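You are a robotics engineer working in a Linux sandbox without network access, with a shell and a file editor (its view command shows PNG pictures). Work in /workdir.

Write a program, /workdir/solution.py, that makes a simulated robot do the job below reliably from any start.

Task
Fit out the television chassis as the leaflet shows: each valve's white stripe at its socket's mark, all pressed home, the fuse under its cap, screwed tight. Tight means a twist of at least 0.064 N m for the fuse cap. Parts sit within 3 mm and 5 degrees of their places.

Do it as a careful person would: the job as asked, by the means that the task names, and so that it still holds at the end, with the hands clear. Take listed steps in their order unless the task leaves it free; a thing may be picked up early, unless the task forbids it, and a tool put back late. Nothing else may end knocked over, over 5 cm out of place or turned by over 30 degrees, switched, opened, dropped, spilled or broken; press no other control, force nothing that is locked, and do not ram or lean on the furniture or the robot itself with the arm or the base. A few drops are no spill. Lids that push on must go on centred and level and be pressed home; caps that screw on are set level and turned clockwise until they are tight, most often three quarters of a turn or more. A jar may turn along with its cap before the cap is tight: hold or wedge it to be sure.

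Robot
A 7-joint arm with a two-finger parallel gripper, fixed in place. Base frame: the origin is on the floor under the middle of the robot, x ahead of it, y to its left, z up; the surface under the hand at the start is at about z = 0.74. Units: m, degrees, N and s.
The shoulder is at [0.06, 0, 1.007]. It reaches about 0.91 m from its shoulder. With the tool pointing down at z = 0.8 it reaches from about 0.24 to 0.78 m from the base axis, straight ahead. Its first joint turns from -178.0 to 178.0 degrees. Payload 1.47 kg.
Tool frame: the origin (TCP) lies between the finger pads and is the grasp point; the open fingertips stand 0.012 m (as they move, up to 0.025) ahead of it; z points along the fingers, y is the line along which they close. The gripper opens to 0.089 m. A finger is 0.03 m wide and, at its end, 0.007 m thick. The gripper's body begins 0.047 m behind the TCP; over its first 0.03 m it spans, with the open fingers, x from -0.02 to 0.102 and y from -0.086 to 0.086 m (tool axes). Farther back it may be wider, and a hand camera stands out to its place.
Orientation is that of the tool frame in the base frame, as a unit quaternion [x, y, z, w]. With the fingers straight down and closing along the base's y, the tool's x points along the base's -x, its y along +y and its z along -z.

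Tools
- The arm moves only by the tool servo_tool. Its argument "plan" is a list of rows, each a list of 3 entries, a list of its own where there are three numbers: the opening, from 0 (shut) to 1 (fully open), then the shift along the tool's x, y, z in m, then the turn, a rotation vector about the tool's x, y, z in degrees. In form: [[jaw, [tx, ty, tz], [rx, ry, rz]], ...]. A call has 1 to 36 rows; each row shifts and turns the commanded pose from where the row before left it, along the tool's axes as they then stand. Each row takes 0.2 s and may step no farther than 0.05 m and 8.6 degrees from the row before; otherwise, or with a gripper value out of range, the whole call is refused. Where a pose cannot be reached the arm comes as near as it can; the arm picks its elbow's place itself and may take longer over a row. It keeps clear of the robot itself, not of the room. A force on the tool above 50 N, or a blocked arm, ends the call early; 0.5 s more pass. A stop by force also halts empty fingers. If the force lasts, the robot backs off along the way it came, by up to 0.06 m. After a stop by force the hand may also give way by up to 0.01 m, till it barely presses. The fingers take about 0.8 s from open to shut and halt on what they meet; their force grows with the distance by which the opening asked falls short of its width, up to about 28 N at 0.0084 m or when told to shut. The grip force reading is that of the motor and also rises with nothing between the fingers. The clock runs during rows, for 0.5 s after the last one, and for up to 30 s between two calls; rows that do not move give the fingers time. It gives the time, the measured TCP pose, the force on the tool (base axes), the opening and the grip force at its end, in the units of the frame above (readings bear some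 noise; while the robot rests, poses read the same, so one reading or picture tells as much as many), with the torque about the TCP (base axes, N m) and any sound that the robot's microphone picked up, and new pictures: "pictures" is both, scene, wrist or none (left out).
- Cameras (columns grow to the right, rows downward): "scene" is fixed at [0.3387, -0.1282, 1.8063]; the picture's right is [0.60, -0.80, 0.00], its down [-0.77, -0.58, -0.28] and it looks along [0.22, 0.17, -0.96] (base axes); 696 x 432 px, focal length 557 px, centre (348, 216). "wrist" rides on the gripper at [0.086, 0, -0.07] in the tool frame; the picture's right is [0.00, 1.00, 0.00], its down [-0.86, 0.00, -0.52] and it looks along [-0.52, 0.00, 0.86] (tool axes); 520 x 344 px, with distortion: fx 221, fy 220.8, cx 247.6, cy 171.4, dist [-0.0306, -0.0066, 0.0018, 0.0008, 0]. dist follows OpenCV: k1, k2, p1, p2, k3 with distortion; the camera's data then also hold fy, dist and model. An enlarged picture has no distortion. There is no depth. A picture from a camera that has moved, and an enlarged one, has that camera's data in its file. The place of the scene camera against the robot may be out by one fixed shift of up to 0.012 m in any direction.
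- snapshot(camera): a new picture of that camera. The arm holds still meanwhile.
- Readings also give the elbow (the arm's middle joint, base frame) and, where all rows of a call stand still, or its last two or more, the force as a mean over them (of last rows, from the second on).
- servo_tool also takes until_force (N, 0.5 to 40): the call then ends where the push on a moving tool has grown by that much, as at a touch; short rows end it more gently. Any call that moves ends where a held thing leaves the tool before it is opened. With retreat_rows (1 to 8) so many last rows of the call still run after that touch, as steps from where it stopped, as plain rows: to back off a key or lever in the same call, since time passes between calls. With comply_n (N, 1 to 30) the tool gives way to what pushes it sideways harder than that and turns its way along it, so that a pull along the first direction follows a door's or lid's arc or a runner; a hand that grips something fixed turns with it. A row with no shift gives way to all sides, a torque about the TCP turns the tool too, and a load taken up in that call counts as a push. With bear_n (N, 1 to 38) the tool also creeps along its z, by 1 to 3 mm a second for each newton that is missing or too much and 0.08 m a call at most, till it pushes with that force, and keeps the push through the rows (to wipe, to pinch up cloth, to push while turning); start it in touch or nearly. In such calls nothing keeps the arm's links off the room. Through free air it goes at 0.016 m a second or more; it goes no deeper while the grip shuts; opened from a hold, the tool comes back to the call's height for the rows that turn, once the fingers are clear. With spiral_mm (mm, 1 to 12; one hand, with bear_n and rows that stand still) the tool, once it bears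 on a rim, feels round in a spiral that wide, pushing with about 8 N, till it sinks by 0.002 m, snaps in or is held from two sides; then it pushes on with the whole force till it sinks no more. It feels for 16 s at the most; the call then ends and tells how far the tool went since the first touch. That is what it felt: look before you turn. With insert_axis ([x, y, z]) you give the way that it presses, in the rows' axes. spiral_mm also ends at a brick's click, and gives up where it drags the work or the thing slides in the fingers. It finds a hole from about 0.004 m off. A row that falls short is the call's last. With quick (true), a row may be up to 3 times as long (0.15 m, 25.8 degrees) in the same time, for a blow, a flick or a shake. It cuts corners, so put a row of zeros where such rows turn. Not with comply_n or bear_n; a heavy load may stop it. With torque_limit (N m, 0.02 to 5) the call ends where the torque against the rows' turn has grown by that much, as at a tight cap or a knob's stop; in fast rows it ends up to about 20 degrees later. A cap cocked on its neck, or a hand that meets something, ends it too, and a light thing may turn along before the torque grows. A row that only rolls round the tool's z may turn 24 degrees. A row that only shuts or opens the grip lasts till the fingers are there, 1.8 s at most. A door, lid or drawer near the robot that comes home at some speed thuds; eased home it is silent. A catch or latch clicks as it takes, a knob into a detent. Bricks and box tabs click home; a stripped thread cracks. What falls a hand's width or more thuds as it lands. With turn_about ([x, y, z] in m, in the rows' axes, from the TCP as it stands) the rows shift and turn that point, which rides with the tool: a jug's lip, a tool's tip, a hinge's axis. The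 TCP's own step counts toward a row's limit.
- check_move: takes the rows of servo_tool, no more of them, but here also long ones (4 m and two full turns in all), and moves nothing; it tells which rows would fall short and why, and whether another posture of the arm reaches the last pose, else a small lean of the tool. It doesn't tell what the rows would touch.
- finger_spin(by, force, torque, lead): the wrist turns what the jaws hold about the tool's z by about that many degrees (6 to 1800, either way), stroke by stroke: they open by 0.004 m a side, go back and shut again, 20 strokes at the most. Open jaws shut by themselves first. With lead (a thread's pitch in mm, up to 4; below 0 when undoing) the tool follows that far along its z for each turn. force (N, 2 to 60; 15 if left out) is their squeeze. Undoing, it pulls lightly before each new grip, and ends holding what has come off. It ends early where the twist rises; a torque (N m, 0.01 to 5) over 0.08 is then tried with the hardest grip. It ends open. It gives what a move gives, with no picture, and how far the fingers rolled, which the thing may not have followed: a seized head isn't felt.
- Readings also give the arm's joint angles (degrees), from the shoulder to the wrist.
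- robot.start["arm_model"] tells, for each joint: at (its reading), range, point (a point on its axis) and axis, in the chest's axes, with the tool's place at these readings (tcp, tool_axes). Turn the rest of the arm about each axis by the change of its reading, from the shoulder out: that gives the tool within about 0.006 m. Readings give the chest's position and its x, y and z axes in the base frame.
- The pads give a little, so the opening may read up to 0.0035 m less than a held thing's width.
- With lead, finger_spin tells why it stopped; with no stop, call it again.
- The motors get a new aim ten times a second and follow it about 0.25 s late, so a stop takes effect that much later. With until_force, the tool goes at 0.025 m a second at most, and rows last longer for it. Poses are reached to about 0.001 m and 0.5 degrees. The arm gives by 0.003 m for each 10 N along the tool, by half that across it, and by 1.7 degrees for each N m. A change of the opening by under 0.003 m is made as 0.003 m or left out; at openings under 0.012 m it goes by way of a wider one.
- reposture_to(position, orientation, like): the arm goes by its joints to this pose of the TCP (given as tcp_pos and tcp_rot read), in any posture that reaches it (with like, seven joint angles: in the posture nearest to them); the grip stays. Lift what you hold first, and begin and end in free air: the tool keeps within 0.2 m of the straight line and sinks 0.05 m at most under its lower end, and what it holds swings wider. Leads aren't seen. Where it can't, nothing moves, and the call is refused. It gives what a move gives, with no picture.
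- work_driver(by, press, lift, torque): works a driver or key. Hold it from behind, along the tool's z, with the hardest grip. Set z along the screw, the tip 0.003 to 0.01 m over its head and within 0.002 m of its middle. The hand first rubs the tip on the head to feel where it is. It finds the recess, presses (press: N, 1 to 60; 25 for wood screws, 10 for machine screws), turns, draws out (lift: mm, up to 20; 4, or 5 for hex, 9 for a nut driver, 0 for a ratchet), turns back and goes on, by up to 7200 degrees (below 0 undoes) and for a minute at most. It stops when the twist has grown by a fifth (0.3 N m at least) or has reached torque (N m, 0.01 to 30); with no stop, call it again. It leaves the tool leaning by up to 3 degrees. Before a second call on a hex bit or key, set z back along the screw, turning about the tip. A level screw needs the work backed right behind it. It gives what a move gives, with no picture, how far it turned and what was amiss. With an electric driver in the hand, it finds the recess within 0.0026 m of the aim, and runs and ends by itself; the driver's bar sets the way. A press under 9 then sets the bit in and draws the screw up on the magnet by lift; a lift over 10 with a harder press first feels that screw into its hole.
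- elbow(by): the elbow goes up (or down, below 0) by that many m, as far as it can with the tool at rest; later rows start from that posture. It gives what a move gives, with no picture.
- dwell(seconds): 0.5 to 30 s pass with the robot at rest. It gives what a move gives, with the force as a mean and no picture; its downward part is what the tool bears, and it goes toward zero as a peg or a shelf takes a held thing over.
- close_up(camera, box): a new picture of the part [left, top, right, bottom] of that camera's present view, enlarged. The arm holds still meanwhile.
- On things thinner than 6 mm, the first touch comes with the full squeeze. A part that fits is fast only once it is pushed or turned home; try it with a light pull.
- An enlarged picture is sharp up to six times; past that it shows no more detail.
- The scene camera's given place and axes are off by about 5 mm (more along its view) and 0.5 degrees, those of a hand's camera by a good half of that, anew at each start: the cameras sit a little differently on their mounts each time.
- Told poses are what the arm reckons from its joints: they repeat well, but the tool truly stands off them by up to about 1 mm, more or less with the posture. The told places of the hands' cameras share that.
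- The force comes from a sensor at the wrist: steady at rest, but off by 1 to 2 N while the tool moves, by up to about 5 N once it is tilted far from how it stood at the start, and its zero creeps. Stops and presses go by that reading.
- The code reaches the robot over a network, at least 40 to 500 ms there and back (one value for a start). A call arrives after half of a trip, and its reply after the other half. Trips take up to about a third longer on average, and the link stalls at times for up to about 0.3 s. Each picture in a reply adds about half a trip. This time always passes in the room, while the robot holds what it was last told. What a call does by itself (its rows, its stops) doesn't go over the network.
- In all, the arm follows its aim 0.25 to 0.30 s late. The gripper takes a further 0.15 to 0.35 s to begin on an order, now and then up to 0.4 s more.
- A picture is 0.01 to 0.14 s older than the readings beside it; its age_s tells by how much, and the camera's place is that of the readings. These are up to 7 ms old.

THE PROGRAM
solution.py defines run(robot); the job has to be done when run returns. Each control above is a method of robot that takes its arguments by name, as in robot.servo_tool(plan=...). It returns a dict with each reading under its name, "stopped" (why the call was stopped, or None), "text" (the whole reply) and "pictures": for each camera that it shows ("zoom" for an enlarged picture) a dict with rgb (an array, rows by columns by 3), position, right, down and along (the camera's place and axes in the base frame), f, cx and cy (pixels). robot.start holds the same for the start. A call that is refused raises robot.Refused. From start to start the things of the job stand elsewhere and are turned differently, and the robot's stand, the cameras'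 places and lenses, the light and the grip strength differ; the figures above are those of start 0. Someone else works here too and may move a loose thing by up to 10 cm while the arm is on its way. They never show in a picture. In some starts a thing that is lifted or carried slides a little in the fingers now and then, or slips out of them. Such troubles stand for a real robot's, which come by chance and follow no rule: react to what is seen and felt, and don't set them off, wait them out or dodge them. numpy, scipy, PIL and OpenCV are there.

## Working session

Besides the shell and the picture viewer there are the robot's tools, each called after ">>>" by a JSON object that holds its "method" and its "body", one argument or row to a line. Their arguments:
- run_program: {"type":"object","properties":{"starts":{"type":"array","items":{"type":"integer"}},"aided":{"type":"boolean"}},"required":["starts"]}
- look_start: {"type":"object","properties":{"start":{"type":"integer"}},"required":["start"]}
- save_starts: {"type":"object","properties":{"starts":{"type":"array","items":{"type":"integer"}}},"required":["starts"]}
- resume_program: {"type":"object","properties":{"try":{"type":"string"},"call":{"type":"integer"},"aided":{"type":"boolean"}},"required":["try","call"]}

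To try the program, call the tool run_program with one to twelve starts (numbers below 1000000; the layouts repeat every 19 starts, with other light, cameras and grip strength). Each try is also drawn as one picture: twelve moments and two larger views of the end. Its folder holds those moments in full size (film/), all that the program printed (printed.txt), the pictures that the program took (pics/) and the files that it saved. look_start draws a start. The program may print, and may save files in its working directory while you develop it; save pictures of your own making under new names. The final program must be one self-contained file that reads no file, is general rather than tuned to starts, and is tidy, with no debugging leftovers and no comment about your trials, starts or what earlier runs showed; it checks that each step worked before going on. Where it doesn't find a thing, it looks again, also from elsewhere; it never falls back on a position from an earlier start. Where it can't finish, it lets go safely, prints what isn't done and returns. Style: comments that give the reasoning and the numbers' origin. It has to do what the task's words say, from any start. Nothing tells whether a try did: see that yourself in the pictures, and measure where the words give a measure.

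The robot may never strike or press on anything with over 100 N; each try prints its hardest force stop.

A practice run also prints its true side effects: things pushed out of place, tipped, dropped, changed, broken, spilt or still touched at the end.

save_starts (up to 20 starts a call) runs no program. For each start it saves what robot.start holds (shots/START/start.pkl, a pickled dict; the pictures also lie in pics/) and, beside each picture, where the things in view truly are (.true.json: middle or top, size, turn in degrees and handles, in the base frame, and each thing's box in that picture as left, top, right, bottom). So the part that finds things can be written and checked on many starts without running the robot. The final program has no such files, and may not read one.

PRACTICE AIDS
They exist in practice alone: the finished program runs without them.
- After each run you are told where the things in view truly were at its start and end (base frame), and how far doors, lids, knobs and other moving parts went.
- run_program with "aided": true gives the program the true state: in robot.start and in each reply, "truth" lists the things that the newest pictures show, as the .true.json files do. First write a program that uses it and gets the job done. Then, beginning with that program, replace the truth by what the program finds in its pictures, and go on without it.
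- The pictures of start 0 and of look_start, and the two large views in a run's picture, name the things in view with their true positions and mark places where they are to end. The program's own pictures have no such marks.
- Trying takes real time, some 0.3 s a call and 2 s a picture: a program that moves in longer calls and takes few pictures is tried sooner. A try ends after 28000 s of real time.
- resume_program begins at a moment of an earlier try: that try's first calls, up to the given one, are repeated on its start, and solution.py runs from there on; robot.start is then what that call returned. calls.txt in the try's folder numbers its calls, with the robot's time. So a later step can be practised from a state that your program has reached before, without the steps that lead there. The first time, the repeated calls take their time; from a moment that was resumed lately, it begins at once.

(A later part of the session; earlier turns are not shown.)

```bash
cd /workdir; cat dev/base.py; cat dev/e3.py; cat dev/e9.py
```

```text
import numpy as np, pickle, time
from scipy.spatial.transform import Rotation as Rot
from PIL import Image
DOWN = np.diag([-1.,1.,-1.])
def rz(a): return Rot.from_euler('z',a,degrees=True).as_matrix()
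def ry(a): return Rot.from_euler('y',a,degrees=True).as_matrix()
def rx(a): return Rot.from_euler('x',a,degrees=True).as_matrix()
class Arm:
    def __init__(s, robot):
        s.r=robot; s.take(robot.start); s.jaw=1.0; s.n=0
    def take(s,r):
        if 'tcp_pos' in r:
            s.last=r; s.p=np.array(r['tcp_pos']); s.R=Rot.from_quat(r['tcp_rot']).as_matrix()
        return r
    def rows(s,p,R,jaw,step=0.045,turn=8.):
        p=np.array(p,float)
        rv=Rot.from_matrix(s.R.T@R).as_rotvec(degrees=True)
        n=max(1,int(np.ceil(max(np.linalg.norm(p-s.p)/step,np.linalg.norm(rv)/turn))))
        out=[];Rc=s.R
        for i in range(n):
            out.append([jaw,(Rc.T@(p-s.p)/n).tolist(),(rv/n).tolist()])
            Rc=Rc@Rot.from_rotvec(rv/n,degrees=True).as_matrix()
        return out
    def go(s,p,R=None,jaw=None,step=0.045,turn=8.,v=True,**kw):
        if R is None: R=s.R
        if jaw is not None: s.jaw=jaw
        rows=s.rows(p,R,s.jaw,step,turn)
        for i in range(0,len(rows),36):
            r=s.take(s.r.servo_tool(plan=rows[i:i+36],**kw))
        if v: print('go',np.round(p,4),'err mm',np.round((s.p-p)*1e3,2),'deg',np.round(Rot.from_matrix(s.R@R.T).as_rotvec(degrees=True),2),'F',r['wrist_force'],'w',r['grip_width'],r['stopped'],r['clock'])
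        return r
    def grip(s,w):
        s.jaw=float(np.clip(w/0.0889,0,1))
        r=s.take(s.r.servo_tool(plan=[[s.jaw,[0,0,0],[0,0,0]]]))
        print('grip',w,r['grip_width'],r['finger_force'],r['wrist_force'],r['clock'])
        return r
    def save(s,name,pic,r=None):
        d=dict(pic); d['tcp']=s.p; d['R']=s.R
        if r is not None: d['truth']=r.get('truth')
        pickle.dump(d,open(name+'.pkl','wb')); Image.fromarray(pic['rgb']).save(name+'.png')
    def snap(s,name,cam='wrist'):
        r=s.r.snapshot(camera=cam); pic=r['pictures'][cam]; s.save(name,pic,r); return pic
    def zoom(s,name,box,cam='wrist'):
        W,H=(520,344) if cam=='wrist' else (696,432); box=np.clip(box,0,[W-12,H-12,W,H]); box[2:]=np.maximum(box[2:],box[:2]+12)
        r=s.r.close_up(camera=cam,box=[int(b) for b in box]); pic=r['pictures']['zoom']; s.save(name,pic,r); return pic
    def zoom_at(s,name,P,half,cam='wrist'):
        if cam=='wrist':
            q=s.R.T@(np.array(P)-s.p)-[0.086,0,-0.07]
            c=np.array([[0,1,0],[-.856,0,-.517],[-.517,0,.856]])@q
            u,v,h=247.6+221*c[0]/c[2],171.4+221*c[1]/c[2],221*half/c[2]
        else:
            k=s.r.start['pictures']['scene'] if not hasattr(s,'sc') else s.sc
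            c=np.array([k['right'],k['down'],k['along']])@(np.array(P)-k['position'])
            u,v,h=k['cx']+k['f']*c[0]/c[2],k['cy']+k['f']*c[1]/c[2],k['f']*half/c[2]
        return s.zoom(name,[u-h*1.5,v-h,u+h*1.5,v+h],cam)
def look(P,az,el,d):
    """tool pose with the camera d from P, looking along azimuth az, el degrees down"""
    R=rz(az)@ry(-(90-el-31.1))@DOWN
    along=R@[-.517,0,.856]
    return np.array(P)-along*d-R@[0.086,0,-0.07],R
R0=np.diag([1.,-1.,-1.])
class Kin:
    def __init__(s,start):
        m=start['arm_model']; C=np.array(start['chest axes']).T; c=np.array(start['chest position'])
        s.q0=np.radians(m['at']); s.lim=np.radians(m['range'])
        s.pt=np.array(m['point'])@C.T+c; s.ax=np.array(m['axis'])@C.T; s.ax/=np.linalg.norm(s.ax,axis=1)[:,None]
        s.tcp=np.array(start['tcp_pos']); s.R=Rot.from_quat(start['tcp_rot']).as_matrix()
    def fk(s,q):
        n=len(q); R=np.tile(np.eye(3),(n,1,1)); t=np.zeros((n,3)); P=[];A=[]
        for j in range(7):
            a=R@s.ax[j]; p=R@s.pt[j]+t; P.append(p);A.append(a)
            Q=Rot.from_rotvec(a*(q[:,j]-s.q0[j])[:,None]).as_matrix()
            R=Q@R; t=np.einsum('nij,nj->ni',Q,t-p)+p
        return R@s.tcp+t,R@s.R,np.stack(P,1),np.stack(A,1)
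    def ik(s,p,R,q=None,it=25):
        p=np.atleast_2d(p); R=R.reshape(-1,3,3)
        if q is None:
            q=np.zeros((len(p),7)); q[:,0]=np.arctan2(p[:,1],p[:,0]); q[:,1]=.3;q[:,3]=1.6;q[:,5]=1.3
            x=R[:,:,0]; z=R[:,:,2]
            un=Rot.from_rotvec(np.cross(z,[0,0,-1.])*(np.arccos(np.clip(-z[:,2],-1,1))/np.maximum(1e-6,np.hypot(z[:,0],z[:,1])))[:,None]).apply(x)
            q[:,6]=(q[:,0]-np.arctan2(un[:,1],un[:,0])+np.pi)%(2*np.pi)-np.pi
        for i in range(it):
            pp,RR,P,A=s.fk(q)
            e=np.c_[p-pp,.3*Rot.from_matrix(R@RR.transpose(0,2,1)).as_rotvec()]
            J=np.concatenate([np.cross(A,pp[:,None]-P),.3*A],2).transpose(0,2,1).copy()
            J[:,:,2]=0
            d=(J.transpose(0,2,1)@np.linalg.solve(J@J.transpose(0,2,1)+1e-4*np.eye(6),e[...,None]))[...,0]
            q=q+d*np.minimum(1,.4/np.abs(d).max(1,keepdims=True).clip(1e-9))
        return q,np.linalg.norm(e,axis=1)
class Arm2(Arm):
    def __init__(s,robot):
        Arm.__init__(s,robot); s.k=Kin(robot.start); s.cp,s.cR=s.p.copy(),s.R.copy()
    def jump(s,p,R):
        q,e=s.k.ik(np.array(p,float),R)
        r=s.take(s.r.reposture_to(position=list(map(float,p)),orientation=Rot.from_matrix(R).as_quat().tolist(),like=np.degrees(q[0]).tolist()))
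        s.cp,s.cR=np.array(p,float),R
        print('jump',np.round(np.degrees(q[0])),e,r['joint angles'],np.round((s.p-p)*1e3,2),r['clock'])
    def rows(s,p,R,jaw,step=0.045,turn=8.):
        p=np.array(p,float)
        rv=Rot.from_matrix(s.cR.T@R).as_rotvec(degrees=True)
        n=max(1,int(np.ceil(max(np.linalg.norm(p-s.cp)/step,np.linalg.norm(rv)/turn))))
        out=[];Rc=s.cR
        for i in range(n):
            out.append([jaw,(Rc.T@(p-s.cp)/n).tolist(),(rv/n).tolist()])
            Rc=Rc@Rot.from_rotvec(rv/n,degrees=True).as_matrix()
        s.cp,s.cR=p,R
        return out
    def hold(s,n=2):
        r=s.take(s.r.servo_tool(plan=[[s.jaw,[0,0,0],[0,0,0]]]*n))
        print('  hold err',np.round((s.p-s.cp)*1e3,2),np.round(Rot.from_matrix(s.R@s.cR.T).as_rotvec(degrees=True),2),r['wrist_force'],r['joint angles'],r['clock'])
        return r
import json
def cam_pose(C,az,tilt):
    R=rz(az)@ry(-tilt)@R0
    return np.array(C)-R@[0.086,0,-0.07],R
def run(robot):
    a=Arm2(robot); t=time.time(); tags=[]
    tr=robot.start['truth']
    seen={}
    def go(p,R):
        q,e=a.k.ik(np.array(p,float),R); t0=a.last['clock']
        try:
            r=a.take(robot.reposture_to(position=list(map(float,p)),orientation=Rot.from_matrix(R).as_quat().tolist(),like=np.degrees(q[0]).tolist()))
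            a.cp,a.cR=np.array(p,float),R
            d=np.abs(np.array(r['joint angles'])-np.degrees(q[0])).max()
            if d>12 or np.linalg.norm(a.p-p)>0.002: log.append(('dev',np.round(np.degrees(q[0])).tolist(),r['joint angles'],np.round((a.p-p)*1e3,1).tolist()))
        except robot.Refused as x: log.append(('refused',str(x),e))
    log=[]
    def shot(tag,box):
        box=np.clip(box,0,[508,332,520,344]); box[2:]=np.maximum(box[2:],box[:2]+12)
        r=robot.close_up(camera='wrist',box=[int(b) for b in box]); tags.append([tag,a.last['tcp_pos'],a.last['tcp_rot'],r.get('truth')])
    def at(tag,P,half):
        q=a.R.T@(np.array(P)-a.p)-[0.086,0,-0.07]
        c=np.array([[0,1,0],[-.856,0,-.517],[-.517,0,.856]])@q
        u,v,h=247.6+221*c[0]/c[2],171.4+221*c[1]/c[2],221*half/c[2]
        shot(tag,np.array([u-h*1.5,v-h,u+h*1.5,v+h]))
    s=[x for x in tr if x['name']=='short valve' and x['tilt']==0]
    o=np.array(max(s,key=lambda x:x['centre'][0])['centre'])-[0.624,0.31,0.783]
    p,R=cam_pose([0.55,0.0,1.22],0,22); a.jump(p,R); shot('high',np.array([0,0,520,344])); shot('high',np.array([93,0,403,205]))
    C0=np.array([0.585,0.06,0.795])+o
    for az,tilt,d in [(0,0,(0,0)),(0,40,(0,0)),(90,25,(0,0)),(150,10,(0,0)),(0,-15,(0,0)),(-90,25,(0,0)),(-150,10,(0,0))]:
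        R=rz(az)@ry(-tilt)@R0; ray=R@[-.284,0,.959]; C=C0-ray*0.25
        if 0: go(a.cp,rz(az*.6)@R0)
        go(C-R@[0.086,0,-0.07],R); at('cal',C0,0.085)
        if 0: go(a.cp,rz(az*.3)@R0)
    for i,dx in enumerate((-0.18,0,0.16)):
        for dy in np.linspace(-0.48,0.48,7)[::1-2*(i%2)]:
            C=C0+[dx,dy,0]; C[2]=1.10; r=np.hypot(C[0]-.06,C[1]); az=np.degrees(np.arctan2(C[1],C[0]-.06)); tilt=16.5
            if r>0.78: tilt+=np.degrees(np.arctan2(r-.78,.36)); C[:2]=[.06,0]+(C[:2]-[.06,0])*.78/r
            go(*cam_pose(C,az*.5,tilt)); shot('survey',np.array([93,0,403,205]))
    things={}
    for tg in tags:
        for x in tg[3] or []: things[(x['name'],tuple(np.round(x['centre'],2)))]=x
    things=sorted(things.values(),key=lambda x:-x['centre'][1])
    for k,x in enumerate(things):
        P=np.array(x['centre']); az0=np.degrees(np.arctan2(P[1],P[0]-.06)); r=np.hypot(P[0]-.06,P[1])
        for lean,da in ((0,0),(32,130),(32,-130)):
            v=rz(az0+da)@[np.sin(np.radians(lean)),0,np.cos(np.radians(lean))]
            C=P+v*0.24; 
            if np.hypot(C[0]-.06,C[1])>0.8: C[:2]=[.06,0]+(C[:2]-[.06,0])*.8/np.hypot(C[0]-.06,C[1])
            C[2]=max(C[2],0.99)
            ray=(P-C)/np.linalg.norm(P-C); Rb=rz(az0)@ry(-16.5)@R0
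            w=np.cross([0,0,-1],ray); R=Rot.from_rotvec(w/max(1e-9,np.linalg.norm(w))*np.arcsin(np.linalg.norm(w))*.8).as_matrix()@Rb
            go(C-R@[0.086,0,-0.07],R); at(f'part{k}',P,max(x['size'])*.5+0.022)
    json.dump({'tags':[g[:3] for g in tags],'things':things,'o':o.tolist()},open('tags.json','w'))
    json.dump([str(l) for l in log],open('log.json','w'),indent=0); print(len(things),len(log),time.time()-t)
def run(robot):
    a=Arm2(robot); t=time.time()
    Z=lambda n:[[a.jaw,[0,0,0],[0,0,0]]]*n
    def show(tag,r):
        print(tag,'p %.1f %.1f %.1f'%tuple(a.p*1e3),np.round(Rot.from_matrix(a.R@a.RR.T).as_rotvec(degrees=True),1),r['wrist_force'],r['ft_torque'],r['grip_width'],r.get('heard') or '')
    def jump(p,R):
        q,e=a.k.ik(np.array(p,float),R); a.RR=R
        try:
            a.take(robot.reposture_to(position=list(map(float,p)),orientation=Rot.from_matrix(R).as_quat().tolist(),like=np.degrees(q[0]).tolist())); a.cp,a.cR=np.array(p,float),R
        except robot.Refused: print('refused',p,e,np.degrees(q).round(),a.last['joint angles']); a.go(p,R,v=False)
    def grip(w):
        a.jaw=float(np.clip(w/.0889,0,1)); return a.take(robot.servo_tool(plan=Z(1)))
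    def step(p,R):
        return a.take(robot.servo_tool(plan=a.rows(p,R,a.jaw)+Z(2)))
    def press(fmax,df=3.):
        F0=np.array(a.last['mean force']); R=a.RR; Q=rz(np.degrees(np.arctan2(a.p[1],a.p[0]-.06)))
        C=Q@np.array([[.6,0,.32],[0,.8,0],[.32,0,.65]])@Q.T*1e-3; F=np.zeros(3)
        for i in range(30):
            if F[2]<1: d=np.array([0,0,-.0012])+C@(F*[1,1,0])*.7
            else: d=-C@np.array([-F[0]*.8,-F[1]*.8,df])
            r=step(a.cp+d,Rot.from_rotvec(.7*Rot.from_matrix(R@a.R.T).as_rotvec()).as_matrix()@a.cR); F=np.array(r['mean force'])-F0; show('  s',r)
            if F[2]>fmax: break
        for i in range(2):
            r=step(a.cp+C@(F*.8),R); F=np.array(r['mean force'])-F0
        show(' off',r)
    def move(name,src,dst,zg,zt,dia,R=R0,R2=R0,bear=25,off=(0,0),h=.93):
        print('==',name)
        src=np.array(src,float); dst=np.array(dst,float)+off
        grip(dia+.016)
        jump([*src,.89],R); a.go([*src,zg],v=False); a.take(robot.servo_tool(plan=Z(1))); show('grip',grip(0))
        a.go([*src,.89],v=False); a.go([*(src*.9),.95],v=False); jump([*dst,.95],R2); a.go([*dst,zt],v=False); show('over',a.take(robot.servo_tool(plan=Z(2))))
        press(bear)
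        show('open',grip(dia+.014)); a.go([*dst,.96],R2,v=False)
        R=ry(-50)@R0; P=np.array([*dst,.82]); jump(P-(R@[-.284,0,.959])*.3-R@[.086,0,-.07],R); a.zoom_at(name,P,.07)
        jump([.5,0,1.0],R0)
    tr=robot.start['truth']
    if any(x['name']=='fat valve' and x['tilt']==0 for x in tr):
        move('fat',(.688,.33),(.632,.035),.762+.050,.7975+.050+.014,.038,R=rz(25)@R0,R2=rz(25)@R0,bear=28)
        move('top',(.708,-.243),(.632,.035),.748+.027,.7975+.086+.027+.002,.018,bear=20)
    else:
        move('v0',(.496,.31),(.564,-.067),.762+.036,.7975+.036+.014,.027,bear=28)
        move('v4',(.496,.38),(.564,-.001),.762+.036,.7975+.036+.014,.027,R2=rz(6)@R0,bear=28)
        move('v8',(.56,.38),(.564,.067),.762+.036,.7975+.036+.014,.027,R2=rz(20)@R0,bear=22)
    print(time.time()-t)
```

```bash
cd /workdir && cat dev/tv.py dev/gt.py dev/t8.py dev/t21.py dev/t25.py dev/par.sh
```

```text
import sys,time,glob,pickle; sys.path.insert(0,'dev')
from sol import *
from data import load
from PIL import Image
np.set_printoptions(suppress=True,linewidth=170,precision=2)
NAME={'tall valve':TALL,'short valve':SHORT,'fat valve':FAT,'screening can':CAN,'valve top cap':TOP_CAP,'fuse cap':FUSE_CAP,'round knob':KNOB,'cartridge fuse':FUSE,'voltage selector':SELECTOR}
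def draw(view,bodies,world,scale=1):
    im=cv2.resize((255*(view.rgb/255.)**.75).astype(np.uint8),None,fx=scale,fy=scale,interpolation=cv2.INTER_CUBIC)
    for b in bodies:
        ch=visible_edges(b,view,solids_of([x for x in world if x is not b]))
        if not len(ch): continue
        P,N,o,w=match_edges(b,view,ch,.5*MM)
        for uv,ww in zip(view.project(P),w):
            cv2.circle(im,tuple(np.round(((uv+.5)*scale-.5)*16).astype(int).tolist()),12,(int(255*(1-ww)),int(255*ww),60),-1,cv2.LINE_AA,4)
    return im
def sheet(ims,cols,out='dev/m.png'):
    h=max(i.shape[0] for i in ims);w=max(i.shape[1] for i in ims)
    W=np.zeros((h*((len(ims)+cols-1)//cols),w*cols,3),np.uint8)
    for k,i in enumerate(ims): W[k//cols*h:k//cols*h+i.shape[0],k%cols*w:k%cols*w+i.shape[1]]=i
    Image.fromarray(W).save(out)
def setup(run,v=True):
    P,T=load(run); b=Bench(); t=time.time()
    V=lambda tag:[View(p,b.optics,solids_of([])) for p in P if p['tag']==tag]
    Tc=b.spot_chassis(V('high')[0],(.766,.786,.806))
    b.chassis=Body(CHASSIS,Tc); t1=time.time()-t; cal=V('cal'); cal=cal+[v for v in V('survey') if v.shows(apply(Tc,grid((-.06,.06),(-.12,0,.06),[0]))).sum()>=2]; s=b.calibrate(cal)
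    e,o=pickle.load(open(run+'/cal.pkl','rb'))
    if v: print(run[5:],'spot',Tc[:3,3]*1e3-[566,78,786]-T['o']@np.eye(3)*1e3,'%.1f'%azimuth(Tc[:3,0]),'fit',b.chassis.T[:3,3]*1e3-[566,78,786]-o*1e3,'%.2f'%azimuth(b.chassis.T[:3,0]),'sup %.2f'%s,'mount',(b.optics.mount[:3]-e[:3])*1e3,np.degrees(b.optics.mount[3:]-e[3:]),b.optics.grey,'%.1f %.1f'%(t1,time.time()-t))
    return b,V,T,cal
RUNS=sorted(glob.glob('runs/00[78]*'))
if __name__=='__main__':
    for run in RUNS: b,V,T,cal=setup(run)
    sheet([draw(v,[b.chassis],b.solids(),1.5) for v in cal[:4]],2)
from tv import *
def load_gt(run,b):
    out=[]
    for name,T,k,x in pickle.load(open(run+'/gt.pkl','rb')):
        p=part_at(NAME[name],T); p.k=k; p.truth=x; out.append(p)
    return out
if __name__=='__main__':
  for run in ([r for r in RUNS if r.split('start')[1] in sys.argv[1:]] or RUNS):
    b,V,T,cal=setup(run,False); S=V('survey'); b.find_fixtures(S); out=[]; ims=[]; parts=[]
    for k,x in enumerate(T['things']):
        kind=NAME[x['name']]; c=np.array(x['centre']); vs=V('part%d'%k); others=solids_of(b.fixtures[:5])
        best=None
        yaws=np.arange(0,360,8.) if (2<x['tilt']<178 or kind is SELECTOR) else [0]
        rolls=(0,90) if kind is SELECTOR else (0,)
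        C=[]
        for a in yaws:
            for r in rolls:
                p=part_at(kind,pose(turn(Z,a)@turn(Y,x['tilt'])@turn(Z,r),c)@shift(-kind.middle))
                C.append((edge_support(p,vs,others,1).mean()+colour_match(kind.shape,p.T[None],vs)[0]*.5,p))
        C.sort(key=lambda e:-e[0]); R=[]
        for s,p in C[:5]:
            fit(p,vs,others,(2,)+FINE); R.append((edge_support(p,vs,others).mean()+colour_match(kind.shape,p.T[None],vs)[0]*.5-max(0,norm(p.middle-c)-(.007 if kind is SELECTOR else .002))*100,p))
        p=max(R,key=lambda e:e[0])[1]
        if kind is SELECTOR: p=max((fit(q,vs,others,FINE) for q in (p.flipped(),p)),key=lambda q:edge_support(q,vs,others).mean()); print(apply(inverse(p.T),c)*1e3)
        p.vs=vs; parts.append(p)
    for k,(x,p) in enumerate(zip(T['things'],parts)):
        others=solids_of(b.fixtures[:5]+[q for q in parts if q is not p]); fit(p,p.vs,others,FINE)
        out.append((x['name'],p.T,k,x)); e=(p.middle-x['centre'])*1e3; dt=angle(p.axis,Z)-x['tilt']
        if norm(e)>1.6 or abs(dt)>3: print('  ',k,x['name'],e,'dt %.1f t %d sup %.2f'%(dt,x['tilt'],edge_support(p,p.vs,others).mean()))
        im=draw(p.vs[1],[p],b.fixtures[:5]+parts); w=im.shape[1]; ims.append(cv2.resize(im[:,w//6:w*5//6],(260,260),interpolation=cv2.INTER_AREA))
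    pickle.dump(out,open(run+'/gt.pkl','wb')); sheet(ims,6,run+'/gt.png'); print(run)
from tv import *
def compare(b,T,v=True):
    bad=0; left=list(b.parts); out=[]
    for x in T['things']:
        k=NAME.get(x['name'])
        if k is None: continue
        c=[p for p in left if p.kind is k and norm(p.middle-x['centre'])<.02]
        if not c: out.append('MISS %s %s t%d'%(x['name'],x['centre'],x['tilt'])); bad+=1; continue
        p=min(c,key=lambda p:norm(p.middle-x['centre'])); left.remove(p); p.truth=x
        e=(p.middle-x['centre'])*1e3; dt=angle(p.axis,Z)-x['tilt']
        if norm(e)>3 or abs(dt)>6: out.append('off %s %s dt %.0f t%d r%.2f'%(x['name'],e,dt,x['tilt'],p.rating))
    for p in left: out.append('FALSE %s %s r%.2f t%.0f'%(p.kind.name,p.middle*1e3,p.rating,angle(p.axis,Z)))
    if v: print('\n'.join('    '+o for o in out))
    return out
if __name__=='__main__':
  for run in ([r for r in RUNS if r.split('start')[1] in sys.argv[1:]] or RUNS):
    b,V,T,cal=setup(run,False); S=V('survey'); b.find_fixtures(S); t=time.time()
    ok=b.find_parts(S); print(run,ok,'%.1f'%(time.time()-t),'min rating %.2f'%min(p.rating for p in b.parts)); compare(b,T)
    pickle.dump([(p.kind.name,p.T,getattr(p,'truth',None)) for p in b.parts],open(run+'/found.pkl','wb'))
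from gt import *
def kin(n):
    s=pickle.load(open(f'shots/{n}/start.pkl','rb'))
    return Kinematics(s,pose(Rotation.from_quat(s['tcp_rot']).as_matrix(),s['tcp_pos']))
def world(run):
    b,V,T,cal=setup(run,False); S=V('survey'); b.find_fixtures(S); b.find_bare_ground(S); b.parts=load_gt(run,b)
    for p in b.parts:
        if abs(p.axis[2])>.995: p.T=nudge(p.T,0,rotation_vector(swing(p.axis,np.sign(p.axis[2])*Z)),p.middle)
    return b
def show(b,m,t):
    p=m.part; a=p.T@m.grip; c=m.target@m.grip; G={id(b.table):'table',id(b.rack):'rack',id(b.chassis):'chassis'}
    print('  %-16s (%d,%d|%3d) -> %-7s %-4s t%3d (%d,%d) cost %.2f pitch %3d tilt %2d/%2d roll %2d'%(p.kind.name,*p.middle[:2]*1e3,angle(p.axis,Z),G[id(m.aim.ground)],m.aim.seat,angle(m.target[:3,2],Z),*m.target[:2,3]*1e3,m.cost,angle(m.grip[:3,2],-Z),angle(a[:3,2],-Z),angle(c[:3,2],-Z),abs(90-angle(a[:3,1],Z))),m.pick_joints[3:].astype(int),m.place_joints[3:].astype(int),'%.1fs'%t)
def simulate(b,P,v=1):
    def step(p,seats):
        p.stripe_known=p.axis[2]>.999; t=time.time(); m=P.next_move(p,seats)
        if m.cost==np.inf: print('  NONE',p.kind.name,p.middle*1e3,angle(p.axis,Z),p.axis,'%.1f'%(time.time()-t)); return False
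        if v or m.cost>4.5 or time.time()-t>4: show(b,m,time.time()-t)
        p.T=m.target; p.seat=m.aim.seat; return True
    for p in [p for p in b.parts if p.kind is CAN]:
        for i in range(3):
            if p.axis[2]>.999 or not step(p,None): break
    for kind in (TALL,FAT,TOP_CAP,SHORT,CAN,SELECTOR,FUSE,FUSE_CAP,KNOB):
        for seat,p in enumerate(sorted([p for p in b.parts if p.kind is kind],key=lambda p:-p.axis[2])):
            for i in range(4):
                if p.seat is not None or not step(p,seat): break
if __name__=='__main__':
  for run in ([r for r in RUNS if r.split('start')[1] in sys.argv[1:]] or RUNS):
    b=world(run); P=Planner(b,kin(run.split('start')[1])); print(run,len(b.bare),[len(grips(k)[0]) for k in KINDS]); simulate(b,P,'v' in sys.argv)
from gt import *
from t8 import compare
for run in ([r for r in RUNS if r.split('start')[1] in sys.argv[1:]] or RUNS):
    b,V,T,cal=setup(run,False); S=V('survey'); b.find_fixtures(S); G=load_gt(run,b); t=time.time()
    leads=b.find_parts(S); print(run,'%.1f'%(time.time()-t),'leads',[(p.kind.name,(p.middle[:2]*1e3).astype(int).tolist(),round(p.rating,2)) for p in leads if b.missing(p.kind)][:8]); compare(b,T); t=time.time(); R=[];ST=[]
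    for g in G:
        c=[p for p in b.parts+leads if norm(p.middle-g.middle)<.02]
        if not c and g.kind is FUSE: c=[part_at(FUSE,shift(g.T[:3,3]+[.001,.001,0]))]
        if not c: print('   no lead',g.kind.name); continue
        vs=V('part%d'%g.k); p=b.recognise(c[0],vs)
        if p is None: print('   not recognised',g.kind.name,c[0].kind.name); continue
        e=norm(p.middle-g.middle)*1e3; a=angle(p.axis,g.axis); R.append(p.rating)
        if e>1 or a>4 or p.rating<.65: print('   ',g.kind.name,g.middle*1e3,'t',g.truth['tilt'],'e %.1f a %.0f r %.2f'%(e,a,p.rating))
        if p.kind in VALVES and g.truth['tilt']==0:
            s=find_stripe(p,vs,b.solids(p)); ST.append(s and (round(wrap(azimuth(p.T[:3,0])+s[0]-g.truth['yaw']-90),1),int(s[1])))
    print('  %.1f'%(time.time()-t),len(b.parts),len(G),'stripes',str(ST).replace('np.float64',''))
#!/bin/sh
# run a dev script on all datasets, two at a time
export OMP_NUM_THREADS=1 OPENBLAS_NUM_THREADS=1
python $1 0 3 12 14 > /tmp/a.txt 2>&1 &
python $1 2 7 8 9 > /tmp/b.txt 2>&1; wait; cat /tmp/a.txt /tmp/b.txt
```

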